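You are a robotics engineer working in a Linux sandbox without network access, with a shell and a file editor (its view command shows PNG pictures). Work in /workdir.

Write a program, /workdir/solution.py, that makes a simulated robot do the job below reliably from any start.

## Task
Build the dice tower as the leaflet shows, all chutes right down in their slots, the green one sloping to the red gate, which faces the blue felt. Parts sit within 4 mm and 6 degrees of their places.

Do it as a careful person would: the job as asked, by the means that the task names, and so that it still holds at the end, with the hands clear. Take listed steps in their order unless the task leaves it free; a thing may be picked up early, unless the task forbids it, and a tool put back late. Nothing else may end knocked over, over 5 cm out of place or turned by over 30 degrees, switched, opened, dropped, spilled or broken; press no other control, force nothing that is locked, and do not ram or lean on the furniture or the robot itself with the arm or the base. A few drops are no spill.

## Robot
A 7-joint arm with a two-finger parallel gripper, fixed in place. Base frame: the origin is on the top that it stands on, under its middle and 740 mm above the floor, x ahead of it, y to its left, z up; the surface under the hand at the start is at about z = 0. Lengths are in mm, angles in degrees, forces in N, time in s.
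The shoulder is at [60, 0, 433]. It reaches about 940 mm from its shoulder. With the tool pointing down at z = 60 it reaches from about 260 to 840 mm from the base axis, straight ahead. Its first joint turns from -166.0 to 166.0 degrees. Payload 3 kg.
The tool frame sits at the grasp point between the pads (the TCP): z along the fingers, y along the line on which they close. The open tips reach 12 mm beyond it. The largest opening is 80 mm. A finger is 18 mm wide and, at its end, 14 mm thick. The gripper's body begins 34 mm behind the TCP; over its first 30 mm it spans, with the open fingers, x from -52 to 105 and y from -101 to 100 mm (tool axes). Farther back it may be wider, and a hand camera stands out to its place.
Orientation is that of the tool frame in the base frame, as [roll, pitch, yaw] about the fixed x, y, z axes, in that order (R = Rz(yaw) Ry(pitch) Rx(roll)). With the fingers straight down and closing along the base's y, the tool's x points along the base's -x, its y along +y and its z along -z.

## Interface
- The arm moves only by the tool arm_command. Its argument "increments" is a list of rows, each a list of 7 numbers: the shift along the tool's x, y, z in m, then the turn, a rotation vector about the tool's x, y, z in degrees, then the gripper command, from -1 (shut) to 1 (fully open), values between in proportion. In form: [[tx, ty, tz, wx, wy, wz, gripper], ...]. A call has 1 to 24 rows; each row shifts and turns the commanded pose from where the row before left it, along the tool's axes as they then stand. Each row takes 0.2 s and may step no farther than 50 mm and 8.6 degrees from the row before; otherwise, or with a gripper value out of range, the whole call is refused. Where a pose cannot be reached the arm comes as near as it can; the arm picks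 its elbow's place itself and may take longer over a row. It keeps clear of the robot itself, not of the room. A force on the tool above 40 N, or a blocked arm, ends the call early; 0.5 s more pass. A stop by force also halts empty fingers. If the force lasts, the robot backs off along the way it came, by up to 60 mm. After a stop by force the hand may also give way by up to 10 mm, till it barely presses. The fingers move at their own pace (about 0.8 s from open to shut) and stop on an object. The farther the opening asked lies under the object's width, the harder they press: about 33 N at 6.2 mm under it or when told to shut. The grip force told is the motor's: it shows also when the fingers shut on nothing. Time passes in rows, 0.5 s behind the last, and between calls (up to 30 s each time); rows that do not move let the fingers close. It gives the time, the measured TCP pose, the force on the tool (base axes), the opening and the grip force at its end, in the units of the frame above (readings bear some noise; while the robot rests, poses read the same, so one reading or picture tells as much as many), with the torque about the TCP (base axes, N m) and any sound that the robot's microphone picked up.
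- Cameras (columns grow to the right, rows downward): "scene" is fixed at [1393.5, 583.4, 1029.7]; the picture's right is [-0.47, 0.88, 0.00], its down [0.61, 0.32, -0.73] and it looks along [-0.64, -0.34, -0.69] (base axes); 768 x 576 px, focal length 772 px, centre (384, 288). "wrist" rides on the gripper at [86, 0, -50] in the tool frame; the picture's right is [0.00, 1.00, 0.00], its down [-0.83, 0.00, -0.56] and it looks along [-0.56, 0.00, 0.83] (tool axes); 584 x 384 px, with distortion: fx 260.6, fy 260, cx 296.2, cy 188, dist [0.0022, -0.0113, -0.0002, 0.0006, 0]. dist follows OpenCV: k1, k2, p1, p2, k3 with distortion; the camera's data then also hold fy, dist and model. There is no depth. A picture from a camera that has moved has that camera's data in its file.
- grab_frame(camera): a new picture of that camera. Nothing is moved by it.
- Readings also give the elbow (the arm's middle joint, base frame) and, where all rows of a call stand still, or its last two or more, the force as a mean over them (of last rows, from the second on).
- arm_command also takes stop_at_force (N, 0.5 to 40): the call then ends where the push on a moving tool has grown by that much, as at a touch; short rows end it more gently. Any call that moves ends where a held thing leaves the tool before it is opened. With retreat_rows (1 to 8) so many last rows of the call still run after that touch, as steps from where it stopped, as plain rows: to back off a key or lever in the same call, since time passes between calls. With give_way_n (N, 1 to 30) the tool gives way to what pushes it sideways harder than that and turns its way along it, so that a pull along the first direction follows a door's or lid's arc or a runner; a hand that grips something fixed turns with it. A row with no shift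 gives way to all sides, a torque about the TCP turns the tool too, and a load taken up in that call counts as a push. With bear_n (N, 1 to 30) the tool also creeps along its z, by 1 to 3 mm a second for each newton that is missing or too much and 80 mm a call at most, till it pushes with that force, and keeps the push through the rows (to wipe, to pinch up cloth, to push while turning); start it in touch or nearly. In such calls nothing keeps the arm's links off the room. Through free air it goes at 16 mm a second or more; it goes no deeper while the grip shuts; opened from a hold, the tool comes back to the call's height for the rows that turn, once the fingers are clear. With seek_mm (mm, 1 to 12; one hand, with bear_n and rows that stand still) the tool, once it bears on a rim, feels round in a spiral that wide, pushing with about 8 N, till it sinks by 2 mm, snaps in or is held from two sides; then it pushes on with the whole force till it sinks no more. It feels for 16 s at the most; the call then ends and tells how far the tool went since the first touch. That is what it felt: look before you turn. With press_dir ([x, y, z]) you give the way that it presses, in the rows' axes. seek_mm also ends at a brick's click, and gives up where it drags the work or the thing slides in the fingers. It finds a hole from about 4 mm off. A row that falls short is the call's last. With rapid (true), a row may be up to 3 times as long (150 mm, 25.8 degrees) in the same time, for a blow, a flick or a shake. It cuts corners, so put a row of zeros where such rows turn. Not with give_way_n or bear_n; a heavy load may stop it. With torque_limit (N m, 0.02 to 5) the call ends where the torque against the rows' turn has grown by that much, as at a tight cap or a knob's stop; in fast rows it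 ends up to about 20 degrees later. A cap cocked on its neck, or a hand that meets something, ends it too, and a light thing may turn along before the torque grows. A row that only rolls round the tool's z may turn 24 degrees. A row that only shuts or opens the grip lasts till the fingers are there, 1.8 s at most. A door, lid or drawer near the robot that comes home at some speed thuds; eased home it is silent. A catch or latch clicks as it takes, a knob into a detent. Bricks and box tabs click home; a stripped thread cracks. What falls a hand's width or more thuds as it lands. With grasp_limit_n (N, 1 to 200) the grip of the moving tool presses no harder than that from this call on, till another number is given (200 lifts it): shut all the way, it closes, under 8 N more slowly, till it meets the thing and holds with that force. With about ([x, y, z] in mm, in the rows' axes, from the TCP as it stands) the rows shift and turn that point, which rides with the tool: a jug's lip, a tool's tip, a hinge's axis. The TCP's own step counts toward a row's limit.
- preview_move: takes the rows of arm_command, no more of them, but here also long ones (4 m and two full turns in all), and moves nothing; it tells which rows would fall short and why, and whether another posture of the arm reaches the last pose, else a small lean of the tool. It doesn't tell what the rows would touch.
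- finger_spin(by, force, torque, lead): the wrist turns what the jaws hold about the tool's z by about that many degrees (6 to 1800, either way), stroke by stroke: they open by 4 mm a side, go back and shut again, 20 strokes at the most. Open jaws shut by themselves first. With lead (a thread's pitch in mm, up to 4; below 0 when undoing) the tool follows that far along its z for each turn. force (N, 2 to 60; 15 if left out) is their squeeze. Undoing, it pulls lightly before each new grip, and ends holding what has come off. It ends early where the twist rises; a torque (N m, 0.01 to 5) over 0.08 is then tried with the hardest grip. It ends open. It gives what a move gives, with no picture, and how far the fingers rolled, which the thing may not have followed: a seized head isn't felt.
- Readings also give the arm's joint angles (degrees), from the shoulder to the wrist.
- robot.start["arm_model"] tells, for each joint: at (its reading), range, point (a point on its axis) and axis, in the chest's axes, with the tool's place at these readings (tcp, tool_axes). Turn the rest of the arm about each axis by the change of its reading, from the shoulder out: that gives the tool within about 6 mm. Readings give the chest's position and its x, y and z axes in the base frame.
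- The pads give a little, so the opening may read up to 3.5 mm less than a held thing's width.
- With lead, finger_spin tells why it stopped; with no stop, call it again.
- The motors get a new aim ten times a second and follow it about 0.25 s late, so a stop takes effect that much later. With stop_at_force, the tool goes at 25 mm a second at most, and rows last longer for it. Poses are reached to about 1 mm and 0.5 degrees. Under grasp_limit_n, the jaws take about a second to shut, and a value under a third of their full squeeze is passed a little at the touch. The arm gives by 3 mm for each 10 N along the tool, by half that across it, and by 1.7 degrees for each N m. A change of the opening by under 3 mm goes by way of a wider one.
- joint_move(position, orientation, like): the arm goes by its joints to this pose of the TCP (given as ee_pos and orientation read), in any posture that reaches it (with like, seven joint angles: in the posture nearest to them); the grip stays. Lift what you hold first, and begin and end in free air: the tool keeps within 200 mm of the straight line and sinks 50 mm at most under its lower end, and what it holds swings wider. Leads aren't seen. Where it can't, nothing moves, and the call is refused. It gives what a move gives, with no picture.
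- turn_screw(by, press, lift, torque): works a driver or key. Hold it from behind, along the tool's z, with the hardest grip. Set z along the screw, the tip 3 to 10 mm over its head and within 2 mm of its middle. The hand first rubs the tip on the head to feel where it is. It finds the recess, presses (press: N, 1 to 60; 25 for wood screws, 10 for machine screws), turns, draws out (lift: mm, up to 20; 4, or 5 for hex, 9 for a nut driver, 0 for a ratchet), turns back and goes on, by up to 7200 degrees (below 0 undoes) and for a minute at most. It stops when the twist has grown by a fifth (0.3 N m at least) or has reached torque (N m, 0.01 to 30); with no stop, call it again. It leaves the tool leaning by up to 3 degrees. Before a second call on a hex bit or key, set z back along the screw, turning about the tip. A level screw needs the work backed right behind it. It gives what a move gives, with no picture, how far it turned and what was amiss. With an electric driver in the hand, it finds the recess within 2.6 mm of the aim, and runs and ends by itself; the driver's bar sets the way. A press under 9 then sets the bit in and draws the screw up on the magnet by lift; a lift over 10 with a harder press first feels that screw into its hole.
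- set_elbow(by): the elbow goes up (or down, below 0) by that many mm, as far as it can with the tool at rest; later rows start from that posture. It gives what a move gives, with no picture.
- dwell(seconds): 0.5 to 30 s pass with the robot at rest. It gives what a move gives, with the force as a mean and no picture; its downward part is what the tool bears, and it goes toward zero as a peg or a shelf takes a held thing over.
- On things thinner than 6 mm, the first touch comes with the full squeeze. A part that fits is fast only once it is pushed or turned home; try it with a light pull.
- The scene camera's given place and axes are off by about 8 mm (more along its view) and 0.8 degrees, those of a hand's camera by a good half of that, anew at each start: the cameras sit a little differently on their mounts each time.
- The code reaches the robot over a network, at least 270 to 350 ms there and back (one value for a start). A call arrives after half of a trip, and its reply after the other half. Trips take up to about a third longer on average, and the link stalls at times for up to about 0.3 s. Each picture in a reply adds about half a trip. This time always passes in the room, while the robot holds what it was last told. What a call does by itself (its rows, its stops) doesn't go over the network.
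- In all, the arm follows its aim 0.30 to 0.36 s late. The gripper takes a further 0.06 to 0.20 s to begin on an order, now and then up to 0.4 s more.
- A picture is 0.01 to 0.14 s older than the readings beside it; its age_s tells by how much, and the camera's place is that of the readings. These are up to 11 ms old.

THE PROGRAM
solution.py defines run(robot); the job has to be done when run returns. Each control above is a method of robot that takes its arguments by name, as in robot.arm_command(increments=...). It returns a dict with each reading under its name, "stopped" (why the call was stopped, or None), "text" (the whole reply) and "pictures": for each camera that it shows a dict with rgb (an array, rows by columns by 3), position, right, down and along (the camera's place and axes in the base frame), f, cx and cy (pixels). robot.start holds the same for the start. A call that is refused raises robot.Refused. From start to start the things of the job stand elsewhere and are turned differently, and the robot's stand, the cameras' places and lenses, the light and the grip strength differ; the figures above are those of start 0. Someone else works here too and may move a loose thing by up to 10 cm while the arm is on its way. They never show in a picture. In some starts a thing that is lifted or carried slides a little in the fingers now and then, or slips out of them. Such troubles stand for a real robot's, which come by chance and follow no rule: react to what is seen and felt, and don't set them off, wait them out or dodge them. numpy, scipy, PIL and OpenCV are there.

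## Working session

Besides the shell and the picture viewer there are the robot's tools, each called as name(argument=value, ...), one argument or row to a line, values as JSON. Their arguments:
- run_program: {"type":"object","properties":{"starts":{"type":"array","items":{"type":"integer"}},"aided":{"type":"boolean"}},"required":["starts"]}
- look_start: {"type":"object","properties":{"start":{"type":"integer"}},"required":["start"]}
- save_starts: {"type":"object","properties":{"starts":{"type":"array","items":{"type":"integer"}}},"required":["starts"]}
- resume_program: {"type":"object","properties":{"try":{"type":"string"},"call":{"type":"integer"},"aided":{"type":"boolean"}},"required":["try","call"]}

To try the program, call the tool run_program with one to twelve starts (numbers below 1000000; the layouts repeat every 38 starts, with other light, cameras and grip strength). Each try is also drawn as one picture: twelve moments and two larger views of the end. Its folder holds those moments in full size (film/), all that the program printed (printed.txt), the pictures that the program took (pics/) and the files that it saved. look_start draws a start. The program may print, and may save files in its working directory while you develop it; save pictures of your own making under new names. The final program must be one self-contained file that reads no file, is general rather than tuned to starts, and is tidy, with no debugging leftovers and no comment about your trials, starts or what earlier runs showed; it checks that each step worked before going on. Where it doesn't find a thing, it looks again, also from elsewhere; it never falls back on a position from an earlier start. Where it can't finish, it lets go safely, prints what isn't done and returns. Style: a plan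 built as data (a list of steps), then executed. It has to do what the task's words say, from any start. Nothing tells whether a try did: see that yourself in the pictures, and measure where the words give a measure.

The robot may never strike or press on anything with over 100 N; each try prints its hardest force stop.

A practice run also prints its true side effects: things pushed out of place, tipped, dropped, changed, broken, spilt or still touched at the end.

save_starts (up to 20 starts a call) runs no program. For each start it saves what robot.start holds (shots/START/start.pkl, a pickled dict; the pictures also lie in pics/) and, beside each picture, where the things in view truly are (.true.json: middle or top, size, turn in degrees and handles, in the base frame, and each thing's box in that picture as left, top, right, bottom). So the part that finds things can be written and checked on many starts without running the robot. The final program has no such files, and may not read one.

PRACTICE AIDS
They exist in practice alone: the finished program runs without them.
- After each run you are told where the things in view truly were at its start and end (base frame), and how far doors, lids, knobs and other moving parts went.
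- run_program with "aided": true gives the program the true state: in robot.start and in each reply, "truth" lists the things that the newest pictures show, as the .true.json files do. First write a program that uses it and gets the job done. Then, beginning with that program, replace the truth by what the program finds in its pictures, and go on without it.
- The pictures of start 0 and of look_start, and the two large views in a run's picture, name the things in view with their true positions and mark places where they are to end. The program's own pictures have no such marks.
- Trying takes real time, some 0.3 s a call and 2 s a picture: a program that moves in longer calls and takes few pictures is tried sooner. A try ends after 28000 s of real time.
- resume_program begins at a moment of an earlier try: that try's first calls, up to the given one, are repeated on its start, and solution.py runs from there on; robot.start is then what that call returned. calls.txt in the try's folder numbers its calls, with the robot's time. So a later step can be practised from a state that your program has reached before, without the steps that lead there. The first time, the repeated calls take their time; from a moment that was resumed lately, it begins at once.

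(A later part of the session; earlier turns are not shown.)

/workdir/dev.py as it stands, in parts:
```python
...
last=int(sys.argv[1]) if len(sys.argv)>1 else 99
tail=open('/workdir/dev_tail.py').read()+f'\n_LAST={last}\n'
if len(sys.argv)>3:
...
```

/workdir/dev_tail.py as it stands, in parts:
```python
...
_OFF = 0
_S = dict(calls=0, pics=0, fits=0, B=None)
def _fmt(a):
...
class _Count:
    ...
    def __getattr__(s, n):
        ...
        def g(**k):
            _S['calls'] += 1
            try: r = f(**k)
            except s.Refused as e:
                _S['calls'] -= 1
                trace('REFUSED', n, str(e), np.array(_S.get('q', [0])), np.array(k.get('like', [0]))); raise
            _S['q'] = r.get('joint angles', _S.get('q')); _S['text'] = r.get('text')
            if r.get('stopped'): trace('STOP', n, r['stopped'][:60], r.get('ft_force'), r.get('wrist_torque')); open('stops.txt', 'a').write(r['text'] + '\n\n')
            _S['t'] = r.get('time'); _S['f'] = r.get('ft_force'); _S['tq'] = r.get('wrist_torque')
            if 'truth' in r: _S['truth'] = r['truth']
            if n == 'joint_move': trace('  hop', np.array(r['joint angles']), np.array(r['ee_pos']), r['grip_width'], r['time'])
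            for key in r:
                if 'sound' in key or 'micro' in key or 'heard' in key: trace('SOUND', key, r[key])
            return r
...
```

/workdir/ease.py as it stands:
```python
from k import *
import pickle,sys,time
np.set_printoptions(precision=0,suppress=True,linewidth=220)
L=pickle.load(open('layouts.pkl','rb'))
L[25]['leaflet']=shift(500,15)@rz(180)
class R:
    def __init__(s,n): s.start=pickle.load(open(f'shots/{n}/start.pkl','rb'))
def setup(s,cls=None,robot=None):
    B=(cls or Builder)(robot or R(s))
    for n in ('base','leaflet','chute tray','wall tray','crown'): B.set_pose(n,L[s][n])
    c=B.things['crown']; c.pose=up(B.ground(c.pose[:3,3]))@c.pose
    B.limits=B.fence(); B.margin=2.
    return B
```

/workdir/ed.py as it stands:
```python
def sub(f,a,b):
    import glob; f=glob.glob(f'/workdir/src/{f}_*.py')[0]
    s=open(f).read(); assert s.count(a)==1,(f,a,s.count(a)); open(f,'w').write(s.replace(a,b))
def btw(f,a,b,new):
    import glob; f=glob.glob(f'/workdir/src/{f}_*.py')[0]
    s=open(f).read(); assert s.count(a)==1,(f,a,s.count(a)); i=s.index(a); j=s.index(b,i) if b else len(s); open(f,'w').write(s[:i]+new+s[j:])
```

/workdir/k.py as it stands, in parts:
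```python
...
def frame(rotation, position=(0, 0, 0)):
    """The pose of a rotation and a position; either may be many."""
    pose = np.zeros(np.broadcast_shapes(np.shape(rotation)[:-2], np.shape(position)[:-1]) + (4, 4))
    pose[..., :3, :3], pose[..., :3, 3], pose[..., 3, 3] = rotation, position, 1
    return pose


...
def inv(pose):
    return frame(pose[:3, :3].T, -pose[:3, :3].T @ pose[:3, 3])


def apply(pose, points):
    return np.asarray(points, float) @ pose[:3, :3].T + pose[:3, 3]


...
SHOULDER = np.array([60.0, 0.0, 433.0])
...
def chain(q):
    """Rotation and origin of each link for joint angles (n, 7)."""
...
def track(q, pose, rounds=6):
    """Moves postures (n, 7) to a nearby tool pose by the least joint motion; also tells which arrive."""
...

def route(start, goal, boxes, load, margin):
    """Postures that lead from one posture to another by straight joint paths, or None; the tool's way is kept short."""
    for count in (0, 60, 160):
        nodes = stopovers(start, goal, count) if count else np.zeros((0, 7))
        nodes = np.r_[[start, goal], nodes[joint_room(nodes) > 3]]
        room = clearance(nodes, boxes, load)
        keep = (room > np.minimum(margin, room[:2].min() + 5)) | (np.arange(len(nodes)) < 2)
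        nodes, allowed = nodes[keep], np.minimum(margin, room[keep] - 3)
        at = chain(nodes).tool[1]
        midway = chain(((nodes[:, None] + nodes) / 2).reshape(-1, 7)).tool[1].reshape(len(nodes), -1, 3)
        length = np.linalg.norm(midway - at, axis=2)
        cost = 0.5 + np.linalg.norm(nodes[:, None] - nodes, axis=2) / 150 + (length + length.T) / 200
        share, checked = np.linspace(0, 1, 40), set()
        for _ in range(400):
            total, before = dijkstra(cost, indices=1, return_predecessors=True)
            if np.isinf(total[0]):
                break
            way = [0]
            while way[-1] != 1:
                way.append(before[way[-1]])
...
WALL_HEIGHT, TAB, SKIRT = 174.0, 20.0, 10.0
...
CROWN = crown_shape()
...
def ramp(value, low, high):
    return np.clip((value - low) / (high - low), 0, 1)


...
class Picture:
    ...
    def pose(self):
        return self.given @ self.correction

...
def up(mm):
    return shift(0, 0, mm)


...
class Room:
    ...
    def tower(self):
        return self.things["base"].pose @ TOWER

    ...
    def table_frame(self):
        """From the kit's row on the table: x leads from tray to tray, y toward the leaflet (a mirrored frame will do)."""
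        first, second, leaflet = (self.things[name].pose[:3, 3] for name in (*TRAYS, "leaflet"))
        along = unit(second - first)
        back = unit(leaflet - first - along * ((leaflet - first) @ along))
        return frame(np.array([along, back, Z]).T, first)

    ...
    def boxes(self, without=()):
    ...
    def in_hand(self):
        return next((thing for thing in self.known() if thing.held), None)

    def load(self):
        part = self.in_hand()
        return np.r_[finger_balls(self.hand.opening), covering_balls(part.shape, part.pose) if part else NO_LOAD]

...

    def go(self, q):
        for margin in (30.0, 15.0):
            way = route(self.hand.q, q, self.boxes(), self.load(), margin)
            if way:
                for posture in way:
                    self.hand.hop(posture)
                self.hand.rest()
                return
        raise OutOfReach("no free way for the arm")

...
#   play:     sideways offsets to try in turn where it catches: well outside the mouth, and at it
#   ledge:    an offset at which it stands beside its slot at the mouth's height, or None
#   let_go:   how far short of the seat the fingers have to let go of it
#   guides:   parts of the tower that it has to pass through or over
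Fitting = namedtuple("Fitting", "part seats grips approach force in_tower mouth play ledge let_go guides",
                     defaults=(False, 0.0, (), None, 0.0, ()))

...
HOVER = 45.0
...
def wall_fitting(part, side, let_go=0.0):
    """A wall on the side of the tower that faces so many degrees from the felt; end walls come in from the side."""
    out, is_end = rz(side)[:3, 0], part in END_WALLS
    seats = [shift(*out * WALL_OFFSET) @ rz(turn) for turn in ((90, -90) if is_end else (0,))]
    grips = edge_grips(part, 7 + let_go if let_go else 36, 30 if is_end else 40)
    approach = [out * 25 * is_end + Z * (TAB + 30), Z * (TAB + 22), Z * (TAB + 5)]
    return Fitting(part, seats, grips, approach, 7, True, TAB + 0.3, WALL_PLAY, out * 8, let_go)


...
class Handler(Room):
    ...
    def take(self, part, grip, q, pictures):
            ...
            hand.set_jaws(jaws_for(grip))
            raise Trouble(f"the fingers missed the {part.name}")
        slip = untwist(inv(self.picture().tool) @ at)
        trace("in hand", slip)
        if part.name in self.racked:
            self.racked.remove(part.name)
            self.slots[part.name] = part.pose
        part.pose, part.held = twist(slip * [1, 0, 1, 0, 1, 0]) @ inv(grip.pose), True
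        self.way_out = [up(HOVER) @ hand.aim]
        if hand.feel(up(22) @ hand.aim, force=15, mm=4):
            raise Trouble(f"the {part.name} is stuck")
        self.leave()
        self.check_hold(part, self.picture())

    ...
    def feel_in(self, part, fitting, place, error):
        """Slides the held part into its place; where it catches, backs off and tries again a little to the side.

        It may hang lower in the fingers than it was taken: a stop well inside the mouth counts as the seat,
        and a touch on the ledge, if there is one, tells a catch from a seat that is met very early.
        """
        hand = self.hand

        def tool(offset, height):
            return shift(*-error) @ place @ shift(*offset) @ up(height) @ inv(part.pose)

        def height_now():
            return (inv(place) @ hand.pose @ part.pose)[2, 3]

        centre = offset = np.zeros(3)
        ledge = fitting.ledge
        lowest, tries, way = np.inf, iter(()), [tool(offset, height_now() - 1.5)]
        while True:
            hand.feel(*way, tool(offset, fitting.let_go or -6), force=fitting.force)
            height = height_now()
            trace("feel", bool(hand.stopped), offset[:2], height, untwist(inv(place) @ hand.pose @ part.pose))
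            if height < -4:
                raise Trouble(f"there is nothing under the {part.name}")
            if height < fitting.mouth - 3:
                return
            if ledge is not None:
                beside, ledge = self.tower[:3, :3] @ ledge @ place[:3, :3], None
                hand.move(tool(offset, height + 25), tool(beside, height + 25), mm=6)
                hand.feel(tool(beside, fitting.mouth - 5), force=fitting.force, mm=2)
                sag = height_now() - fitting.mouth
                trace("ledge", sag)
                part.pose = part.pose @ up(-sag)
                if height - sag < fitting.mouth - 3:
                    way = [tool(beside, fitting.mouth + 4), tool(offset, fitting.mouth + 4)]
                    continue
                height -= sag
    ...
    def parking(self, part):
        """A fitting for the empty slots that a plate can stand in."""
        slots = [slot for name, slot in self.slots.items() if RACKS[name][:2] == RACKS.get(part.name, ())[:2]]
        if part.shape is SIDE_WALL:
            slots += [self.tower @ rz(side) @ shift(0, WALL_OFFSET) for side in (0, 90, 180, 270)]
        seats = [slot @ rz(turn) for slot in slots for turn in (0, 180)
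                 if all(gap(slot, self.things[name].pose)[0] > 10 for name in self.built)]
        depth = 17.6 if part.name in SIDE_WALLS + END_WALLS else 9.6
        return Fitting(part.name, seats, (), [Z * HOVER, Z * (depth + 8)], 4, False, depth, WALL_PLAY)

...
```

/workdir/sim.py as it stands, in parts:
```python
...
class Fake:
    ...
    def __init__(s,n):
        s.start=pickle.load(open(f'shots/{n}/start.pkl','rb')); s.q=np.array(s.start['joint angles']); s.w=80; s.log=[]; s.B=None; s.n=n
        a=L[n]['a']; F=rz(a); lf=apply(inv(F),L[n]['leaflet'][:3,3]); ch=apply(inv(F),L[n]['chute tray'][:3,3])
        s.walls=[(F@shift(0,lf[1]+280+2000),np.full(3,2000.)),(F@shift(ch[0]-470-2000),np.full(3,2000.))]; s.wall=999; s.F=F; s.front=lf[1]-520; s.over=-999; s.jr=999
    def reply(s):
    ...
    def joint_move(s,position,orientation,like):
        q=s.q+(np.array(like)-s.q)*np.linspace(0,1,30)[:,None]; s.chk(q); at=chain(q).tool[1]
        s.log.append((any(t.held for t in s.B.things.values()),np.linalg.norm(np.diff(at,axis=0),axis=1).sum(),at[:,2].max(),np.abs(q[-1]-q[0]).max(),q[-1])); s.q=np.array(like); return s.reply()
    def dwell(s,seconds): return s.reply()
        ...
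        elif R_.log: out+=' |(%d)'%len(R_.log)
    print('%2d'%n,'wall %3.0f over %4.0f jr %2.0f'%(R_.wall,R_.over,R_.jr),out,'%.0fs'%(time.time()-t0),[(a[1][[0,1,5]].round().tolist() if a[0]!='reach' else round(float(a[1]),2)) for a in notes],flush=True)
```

View /workdir/v/a.jpg

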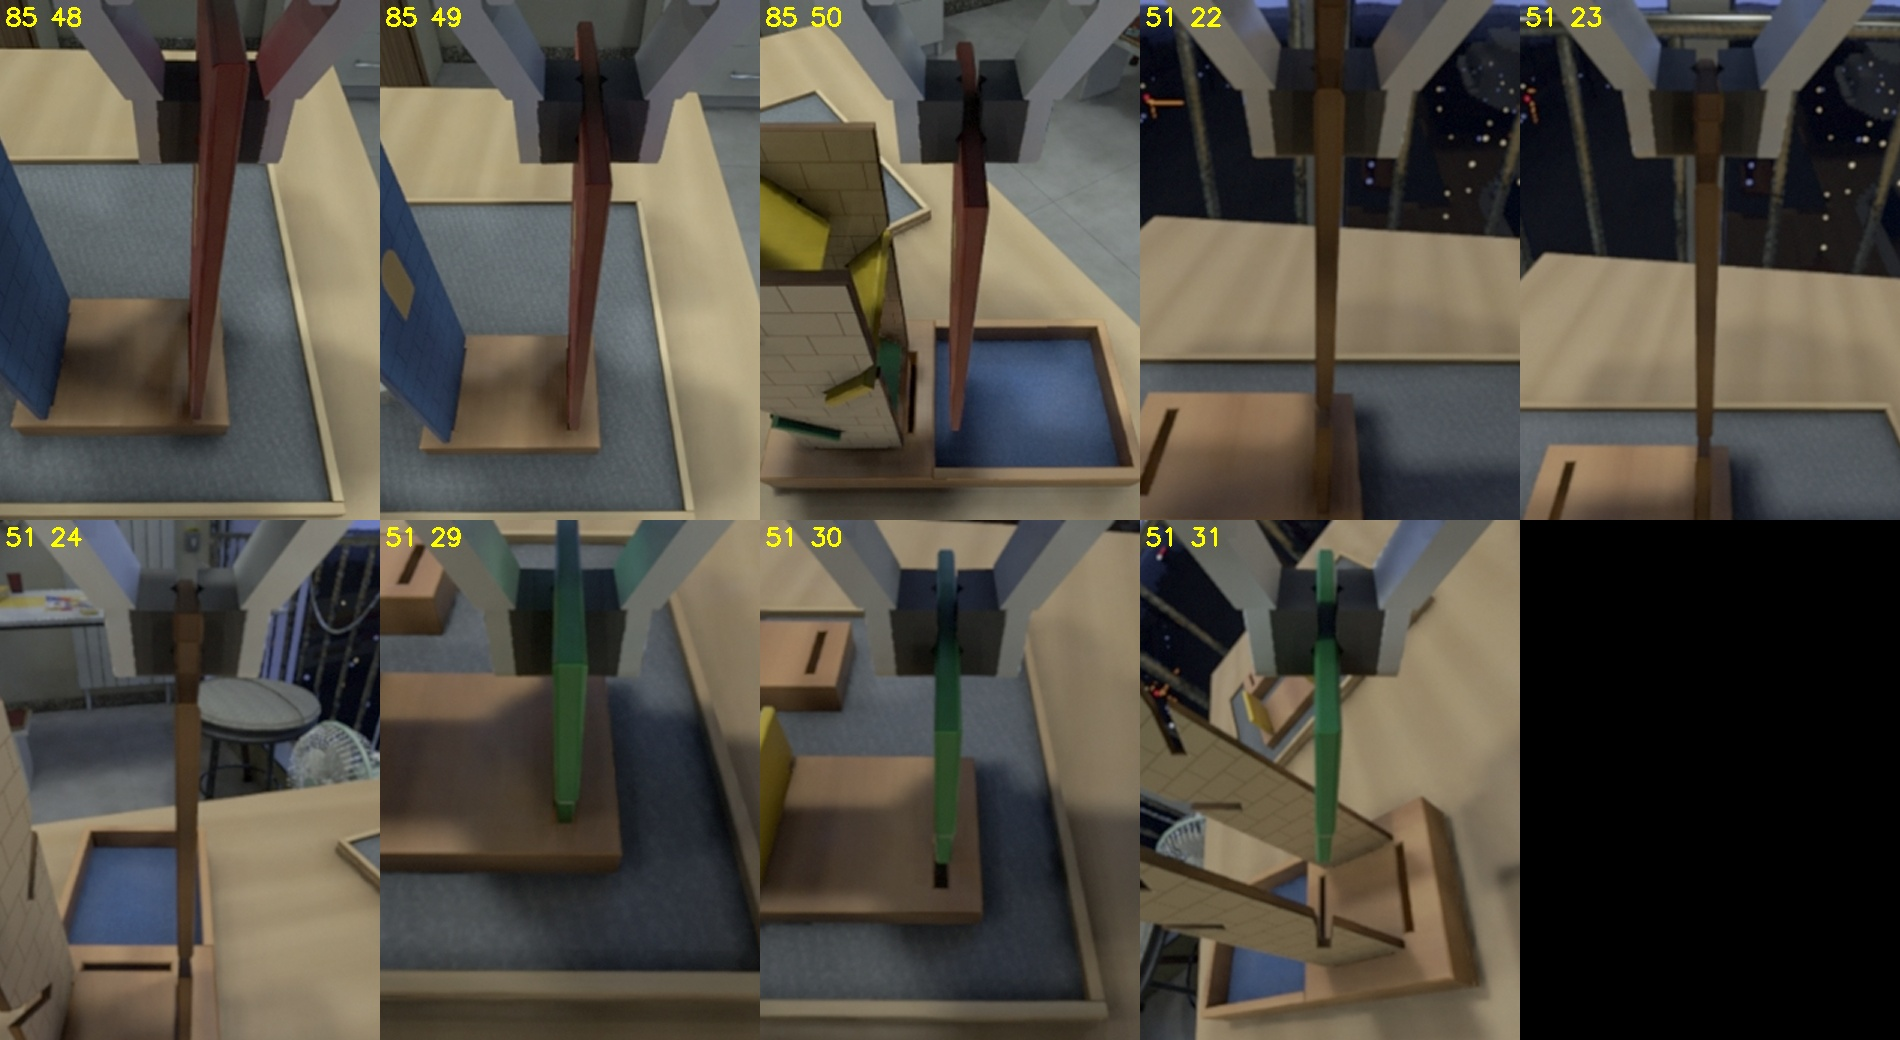

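```bash
cd /workdir; for d in runs/026_*; do echo $d $(stat -c %y $d/ck0.pkl $d/trace.txt $d/film.png | cut -c12-19); done; ps aux --sort=-%cpu | head -5; cat > t9.py <<'E'
from ease import *
import json,glob
for n in range(38):
    B=setup(n); T=inv(B.table_frame()); g=lambda k: apply(T,B.things[k].pose[:3,3])[:2]
    print(n,'leaflet',g('leaflet'),'front',g('leaflet')[1]-520,'base',g('base'),'tower',apply(T,B.tower[:3,3])[:2],'s1',g('first side wall'),'s2',g('second side wall'),'red',g('red wall'),'green',g('green chute'),'shoulder',apply(T,SHOULDER)[:2])
E
python3 t9.py | head -14
```

```text
runs/026_start24 23:24:48 23:43:53 00:00:00
runs/026_start51 23:25:20 23:44:11 00:00:00
runs/026_start58 23:25:22 23:43:28 00:00:00
runs/026_start69 23:24:16 23:44:17 00:00:00
runs/026_start70 23:24:15 23:51:01 00:00:00
runs/026_start72 23:25:22 23:43:06 00:00:00
runs/026_start81 23:24:15 23:44:43 00:00:00
runs/026_start82 23:24:46 23:43:17 00:00:00
runs/026_start83 23:24:13 23:44:41 00:00:00
runs/026_start84 23:24:42 23:43:42 00:00:00
runs/026_start85 23:24:48 01:00:41 00:00:00
runs/026_start86 23:25:22 23:45:12 00:00:00
USER       PID %CPU %MEM    VSZ   RSS TTY      STAT START   TIME COMMAND
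agent     6957  4.1  0.0   5992  3308 ?        S    01:06   0:00 bash /dev/fd/3
root         1  0.6  0.3  68392 13600 ?        S<Ll Dec21   2:51 /process_api --firecracker-init --addr 0.0.0.0:2024 --max-ws-buffer-size 32768 --block-local-connections --log-vsock-port 5002 --control-vsock-port 5001 --listen-vsock-port 2024 --tcp-readiness-only --auth-required
root      6810  0.1  0.0      0     0 ?        I    01:03   0:00 [kdamond.0]
0 leaflet [274. 321.] front -199.18595474309524 base [314.   8.] tower [369.   0.] s1 [-55. -65.] s2 [-55.   5.] red [554. -73.] green [55. 75.] shoulder [-136.  239.]
1 leaflet [262. 323.] front -196.5437236300079 base [326.  66.] tower [295. 111.] s1 [-26. -81.] s2 [-53. -16.] red [571. -71.] green [22. 90.] shoulder [692. 363.]
2 leaflet [296. 337.] front -183.22084963805247 base [275.  90.] tower [222. 105.] s1 [-59. -61.] s2 [-55.   9.] red [589. -78.] green [60. 71.] shoulder [-177.  310.]
3 leaflet [311. 339.] front -180.62871082413028 base [309. -20.] tower [364. -18.] s1 [-52. -67.] s2 [-55.   3.] red [576. -76.] green [52. 77.] shoulder [-30. 381.]
4 leaflet [327. 321.] front -199.29233277696505 base [281.  37.] tower [253.  85.] s1 [-68. -52.] s2 [-53.  17.] red [548. -71.] green [70. 62.] shoulder [-152.  245.]
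5 leaflet [362. 310.] front -209.91891077660097 base [308. -24.] tower [331.  26.] s1 [-45. -72.] s2 [-55.  -3.] red [580. -36.] green [44. 82.] shoulder [-57. 256.]
6 leaflet [335. 323.] front -196.63882225472196 base [342.  10.] tower [339. -45.] s1 [-76. -39.] s2 [-49.  26.] red [612. -75.] green [79. 48.] shoulder [661. 409.]
7 leaflet [286. 315.] front -204.97207092453021 base [308.  78.] tower [253.  84.] s1 [-40. -75.] s2 [-55.  -7.] red [548. -67.] green [38. 85.] shoulder [761. 263.]
8 leaflet [320. 306.] front -214.0699391743088 base [270.  -1.] tower [290. -52.] s1 [-36. -77.] s2 [-54. -10.] red [594. -77.] green [33. 87.] shoulder [713. 356.]
9 leaflet [323. 305.] front -215.10764526855615 base [319. -47.] tower [350.  -1.] s1 [-63. -58.] s2 [-54.  12.] red [541. -65.] green [64. 68.] shoulder [-181.  209.]
10 leaflet [360. 342.] front -178.21166116536278 base [318.  54.] tower [360.  90.] s1 [-63. -58.] s2 [-54.  12.] red [577. -65.] green [64. 68.] shoulder [-87. 293.]
11 leaflet [361. 325.] front -195.21236984803733 base [290.  35.] tower [325.  77.] s1 [-42. -74.] s2 [-55.  -5.] red [601. -57.] green [41. 84.] shoulder [-80. 378.]
12 leaflet [322. 302.] front -218.32990318144726 base [328. -36.] tower [383. -26.] s1 [-24. -82.] s2 [-52. -17.] red [597. -71.] green [20. 91.] shoulder [723. 312.]
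13 leaflet [319. 302.] front -218.11959586795473 base [344.  -2.] tower [367.  47.] s1 [-44. -73.] s2 [-55.  -4.] red [578. -62.] green [43. 83.] shoulder [710. 345.]
```

```bash
cd /workdir; cat > e11.py <<'E'
from ed import sub,btw
sub('c','''def route(start, goal, boxes, load, margin):
    """Postures that lead from one posture to another by straight joint paths, or None; the tool's way is kept short."""
    for count in (0, 60, 160):
''','''def route(start, goal, boxes, load, margin, risk=None):
    """Postures that lead from one posture to another by straight joint paths, or None.

    The tool's way is kept short; it counts for more where a function of its position gives a risk.
    """
    for count in (100, 160) if risk else (0, 60, 160):
''')
sub('c','''        length = np.linalg.norm(midway - at, axis=2)
''','''        length = np.linalg.norm(midway - at, axis=2) * (1 + (risk(midway) + risk(at)) / 2 if risk else 1)
''')
sub('g','''    def go(self, q):
        for margin in (30.0, 15.0):
            way = route(self.hand.q, q, self.boxes(), self.load(), margin)
''','''    def near_edge(self, points):
        """Grows toward the table's front edge, where it is unwise to carry things."""
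        return 4 * ramp(-apply(inv(self.table_frame()), points)[..., 1], -20, 150) ** 2

    def go(self, q):
        for margin in (30.0, 15.0):
            way = route(self.hand.q, q, self.boxes(), self.load(), margin, self.in_hand() and self.near_edge)
''')
sub('g','return 4 * ramp(','return 7 * ramp(')
sub('h','''#   ledge:    an offset at which it stands beside its slot at the mouth's height, or None
''','')
sub('h','''"part seats grips approach force in_tower mouth play ledge let_go guides",
                     defaults=(False, 0.0, (), None, 0.0, ()))''','''"part seats grips approach force in_tower mouth play let_go guides",
                     defaults=(False, 0.0, (), 0.0, ()))''')
sub('h','''[out * 25 * is_end + Z * (TAB + 30), Z * (TAB + 22), Z * (TAB + 5)]''','''[out * 25 * is_end + Z * (TAB + 38), Z * (TAB + 34), Z * (TAB + 5)]''')
sub('h','WALL_PLAY, out * 8, let_go)','WALL_PLAY, let_go)')
sub('i','''        and a touch on the ledge, if there is one, tells a catch from a seat that is met very early.''','''        and beside an upright slot a touch on the ledge tells a catch from a seat that is met very early.''')
sub('i','''        ledge = fitting.ledge
''','''        has_ledge = part.shape is not CROWN and place[2, 2] > 0.9
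''')
sub('i','''            if ledge is not None:
                beside, ledge = self.tower[:3, :3] @ ledge @ place[:3, :3], None
''','''            if has_ledge:
                beside, has_ledge = Y * np.copysign(8, (place - self.tower)[:3, 3] @ place[:3, 1]), False
''')
sub('i','[Z * HOVER, Z * (depth + 8)]','[Z * (depth + 38), Z * (depth + 8)]')
sub('i','self.way_out = [up(HOVER) @ hand.aim]','self.way_out = [up(HOVER + 10) @ hand.aim]')
E
python3 e11.py; python3 - <<'E'
s=open('/workdir/dev_tail.py').read()
s=s.replace("            _S['calls'] += 1\n","            _S['calls'] += 1\n            if _time.time() - _S['t0'] > 2700: raise RuntimeError('dev time limit')\n")
s=s.replace("fits=0, B=None)","fits=0, B=None, t0=_time.time())")
open('/workdir/dev_tail.py','w').write(s)
s=open('/workdir/sim.py').read()
s=s.replace("        s.log.append((","        if s.B.in_hand(): s.ys+=list(zip(apply(inv(s.F),at)[1:,1]-s.front,np.linalg.norm(np.diff(at,axis=0),axis=1)))\n        s.log.append((").replace("s.jr=999","s.jr=999; s.ys=[]")
s=s.replace("'wall %3.0f over %4.0f jr %2.0f'%(R_.wall,R_.over,R_.jr)","'wall %3.0f over %4.0f jr %2.0f near %4.0f %4.0f'%(R_.wall,R_.over,R_.jr,sum(l for y,l in R_.ys if y<110),sum(l for y,l in R_.ys if y<160))")
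open('/workdir/sim.py','w').write(s)
E
python3 dev.py; mkdir -p old; cp k.py old/knew.py; sed 's/self.in_hand() and self.near_edge/None/' k.py > old/k.py; cp sim.py ease.py old/; (cd old; ln -sf ../shots ../layouts.pkl .; python3 sim.py 32 0 9 13 6 > o.txt) & python3 sim.py 32 0 9 13 6; wait; cat old/o.txt
```

```text
32 wall 110 over  -74 jr  8 near  463 1826  |(8) |2  462 z262 j139 |1  388 z273 j 96 |2  354 z196 j169 |2  362 z236 j 93 |3  444 z267 j 80 |3  822 z366 j126 |2  413 z232 j 77 |2  446 z258 j106 31s [1.0, 1.0]
 0 wall  73 over -115 jr  3 near    0  901  |(9) |(2) |4  572 z313 j145 |2  890 z492 j138 |2  533 z251 j120 |2  284 z190 j 96 |2  547 z269 j138 |2  470 z267 j114 |1  133 z232 j 76 |2  409 z263 j 94 41s [0.0, [0.0, 0.0, 26.0], 0.86, 0.86]
 9 wall  87 over -128 jr  7 near    0  436  |(10) |2  544 z354 j133 |2  408 z285 j 82 |3  528 z275 j134 |1  291 z190 j 56 |3  522 z267 j118 |3  744 z433 j108 |3  386 z319 j 68 |2  313 z249 j 61 32s [1.0, 1.0]
13 wall 118 over  -69 jr 11 near  180  372  |(8) |(1) |2  523 z355 j135 |2  415 z281 j128 |2  336 z178 j126 |2  323 z190 j 67 |2  418 z258 j 97 |2  357 z268 j 57 |2  323 z284 j 65 |2  480 z264 j 74 33s [0.0, [40.0, 0.0, 13.0], 1.0, 1.0]
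 6 wall  80 over  -49 jr  7 near  671 1143  |(8) |5  860 z475 j198 |3  648 z330 j152 |2  399 z242 j 82 |2  383 z213 j113 |3  511 z265 j 91 |3  475 z322 j 99 |2  590 z321 j 78 |2  408 z268 j 53 25s [0.42, 0.42]
32 wall 110 over  -33 jr  7 near  717 1560  |(8) |1  507 z264 j109 |1  388 z273 j 96 |2  354 z192 j154 |2  317 z200 j 79 |2  452 z285 j 87 |2  373 z316 j 69 |2  816 z490 j118 |2  460 z260 j132 27s [1.0, 1.0]
 0 wall  73 over  -56 jr  3 near  926 1886  |(9) |(2) |3  531 z271 j125 |3  820 z419 j137 |3  764 z364 j144 |2  266 z190 j100 |2  540 z301 j122 |2  511 z273 j 88 |1  133 z232 j 76 |2  382 z256 j 88 42s [0.0, [0.0, 0.0, 26.0], 0.86, 0.86]
 9 wall  87 over -106 jr  7 near  122 1008  |(10) |2  465 z262 j104 |2  399 z264 j 80 |3  510 z292 j122 |1  291 z190 j 56 |2  503 z293 j112 |2  452 z290 j 83 |3  348 z319 j 60 |2  320 z236 j 79 27s [1.0, 1.0]
13 wall 118 over -114 jr 11 near    0  670  |(8) |(1) |2  469 z285 j122 |2  387 z264 j136 |2  444 z253 j 93 |2  300 z190 j 51 |1  445 z276 j 92 |2  480 z409 j 57 |2  355 z262 j 46 |2  435 z246 j 46 30s [0.0, [40.0, 0.0, 13.0], 1.0, 1.0]
 6 wall  80 over  -46 jr  7 near 1116 2008  |(8) |4  701 z289 j201 |2  655 z384 j105 |2  578 z366 j 78 |2  396 z238 j113 |1  349 z233 j 47 |3  447 z256 j 47 |2  617 z414 j 62 |2  399 z261 j 55 27s [0.42, 0.42]
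```

```bash
cd /workdir; cat > e12.py <<'E'
from ed import sub,btw
sub('b','''    """Moves postures (n, 7) to a nearby tool pose by the least joint motion; also tells which arrive."""''','''    """Moves postures (n, 7) to a nearby tool pose, or one each, by the least joint motion; also tells which arrive."""''')
sub('b','''[(pose[:3, 3] - at) / 300,''','''[(pose[..., :3, 3] - at) / 300,''')
sub('b','''Rotation.from_matrix(pose[:3, :3] @ rotation.transpose''','''Rotation.from_matrix(pose[..., :3, :3] @ rotation.transpose''')
btw('c','''    scattered = a + (b - a)''','def route(','''    share = rng.uniform(0, 1, (count, 1))
    blend = a + (b - a) * share
    scattered = blend + rng.normal(0, 1, (count, 7)) * np.linspace(0, count / 4, count)[:, None]
    on_line = chain(a).tool[1] * (1 - share) + chain(b).tool[1] * share
    near_line, _ = track(blend, frame(chain(blend).tool[0], on_line + rng.normal(0, (70, 70, 30), (count, 3))))
    return np.concatenate([*ends, scattered, near_line])


''')
sub('c','(100, 160) if risk else (0, 60, 160)','(0, 60, 140)[bool(risk):]')
E
python3 e12.py; python3 dev.py; python3 sim.py 32 0 9 > o1.txt & python3 sim.py 13 6; wait; cat o1.txt
```

```text
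13 wall  99 over -118 jr  8 near    0  439  |(8) |(1) |2  460 z288 j135 |2  409 z285 j143 |2 1569 z796 j186 |2  300 z190 j 51 |2  398 z253 j105 |2  425 z266 j 39 |2  355 z262 j 46 |2  477 z267 j 60 35s [0.0, [40.0, 0.0, 13.0], 1.0, 1.0]
 6 wall  80 over  -45 jr  5 near  666 1169  |(8) |3  782 z505 j170 |3  628 z346 j114 |3  593 z322 j110 |2  364 z190 j114 |3  460 z266 j106 |3  447 z256 j 47 |3  586 z412 j 73 |2  399 z261 j 55 23s [0.42, 0.42]
32 wall 105 over  -79 jr  5 near  393 1281  |(8) |3  487 z280 j110 |1  388 z273 j 96 |2  354 z192 j154 |2  327 z190 j 84 |2  446 z262 j 97 |2  316 z267 j 73 |2  374 z299 j 59 |2  463 z270 j106 21s [1.0, 1.0]
 0 wall  73 over -115 jr  3 near    0  539  |(9) |(2) |5  514 z292 j141 |3  644 z347 j268 |3  624 z295 j145 |2  266 z190 j100 |2  534 z281 j132 |3  725 z403 j129 |1  133 z232 j 76 |2  402 z268 j 88 37s [0.0, [0.0, 0.0, 26.0], 0.86, 0.86]
 9 wall  87 over -134 jr  7 near    0  234  |(9) |2  521 z346 j106 |2  399 z264 j 80 |2  478 z206 j123 |1  291 z190 j 56 |3  539 z292 j 99 |3  884 z433 j120 |2  387 z363 j 50 |2  320 z236 j 79 28s [1.0, 1.0]
```

```bash
cd /workdir; cat > e13.py <<'E'
from ed import sub,btw
btw('g','    def near_edge(','    def go(','''    def carrying_risk(self, points):
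        """Grows where it is unwise to carry things: toward the table's front edge, and high up."""
        return 7 * ramp(-apply(inv(self.table_frame()), points)[..., 1], -20, 150) ** 2 + 8 * ramp(points[..., 2], 280, 600)

''')
sub('g','self.near_edge','self.carrying_risk')
E
python3 e13.py; python3 dev.py; (python3 sim.py $(seq 0 2 37) > sim_a.txt 2>&1 &); (python3 sim.py $(seq 1 2 37) > sim_b.txt 2>&1 &) ; sleep 240; cat sim_a.txt sim_b.txt; DROP=2 python3 dev.py
```

```text
 0 wall  73 over -108 jr  3 near   92  765  |(9) |(2) |4  464 z271 j141 |3  791 z320 j288 |3  641 z262 j150 |2  266 z190 j100 |2  534 z281 j132 |3  508 z274 j 88 |1  133 z232 j 76 |2  402 z268 j 88 47s [0.0, [0.0, 0.0, 26.0], 0.86, 0.86]
 2 wall 149 over  -85 jr  6 near  137  610  |(8) |(1) |2  370 z293 j 47 |3  330 z260 j 69 |1   98 z163 j 42 |3  466 z257 j 94 |2  241 z241 j 88 |2  398 z280 j116 |4  848 z335 j208 |2  316 z262 j 51 47s [0.0, [0.0, 0.0, 26.0], 0.83, 0.83]
 4 wall  89 over -118 jr  3 near    0  591  |(8) |2  423 z290 j 61 |2  349 z314 j 49 |2  256 z195 j124 |2  386 z231 j 96 |3  569 z306 j 85 |2  324 z280 j 76 |3  732 z378 j141 |2  439 z245 j159 47s [0.57, 0.57]
 6 wall  80 over  -25 jr  5 near  726 1358  |(8) |4  528 z307 j176 |5  611 z282 j216 |3  545 z302 j 95 |2  364 z190 j114 |3  460 z266 j106 |3  447 z256 j 47 |2  498 z363 j 51 |2  399 z261 j 55 35s [0.42, 0.42]
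 8 wall 112 over  -65 jr  6 near  352  807  |(8) |3  399 z288 j127 |3  472 z288 j129 |3  593 z306 j 90 |1  233 z190 j 52 |3  460 z264 j109 |3  510 z272 j 66 |2  427 z297 j 81 |2  478 z267 j 61 27s [1.0, 1.0]
 1 wall 130 over -108 jr 15 near   20  326  |(8) |(1) |2  418 z277 j123 |2  361 z258 j106 |2  260 z216 j 61 |2  379 z203 j 71 |1  295 z231 j 61 |2  314 z270 j 82 |3  716 z381 j124 |2  494 z236 j 64 25s [0.0, [0.0, 0.0, 13.0], 0.83, 0.83]
 3 wall  88 over  -88 jr 12 near  278  903  |(10) |(1) |3  532 z253 j159 |3  441 z260 j153 |3  576 z295 j132 |1  257 z190 j 48 |2  479 z269 j 84 |4  497 z305 j108 |1  159 z233 j 66 |2  369 z269 j 78 38s [0.0, [0.0, 0.0, 26.0], 1.0, 1.0]
 5 wall  97 over -118 jr  6 near    0  503  |(9) |5  452 z254 j186 |4  444 z281 j143 |4  889 z349 j200 |3  373 z257 j109 |3  437 z272 j108 |3  495 z273 j 69 |3  361 z282 j 59 |2  376 z237 j 75 50s [1.0, 1.0]
 7 wall 182 over -123 jr  5 near    0  178  |(8) |(1) |2  396 z283 j 91 |2  330 z269 j 89 |1  144 z163 j 63 |3  446 z274 j116 |1  256 z231 j 75 |1  285 z216 j 71 |2  765 z492 j 92 |2  505 z238 j 92 37s [0.0, [0.0, 0.0, -13.0], 1.0, 1.0]
 9 wall  87 over -106 jr  7 near  122  606  |(9) |3  468 z262 j113 |2  399 z264 j 80 |2  478 z206 j123 |1  291 z190 j 56 |3  498 z292 j 99 |2  452 z290 j 83 |3  296 z283 j 61 |2  320 z236 j 79 36s [1.0, 1.0]
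11 wall  97 over  -55 jr  3 near   95  561  |(8) |2  461 z303 j164 |2  404 z271 j188 |3  638 z308 j133 |1  247 z190 j 52 |2  451 z269 j 74 |3  520 z291 j100 |2  324 z251 j 78 |2  370 z237 j 67 36s [0.78, 0.78]
```

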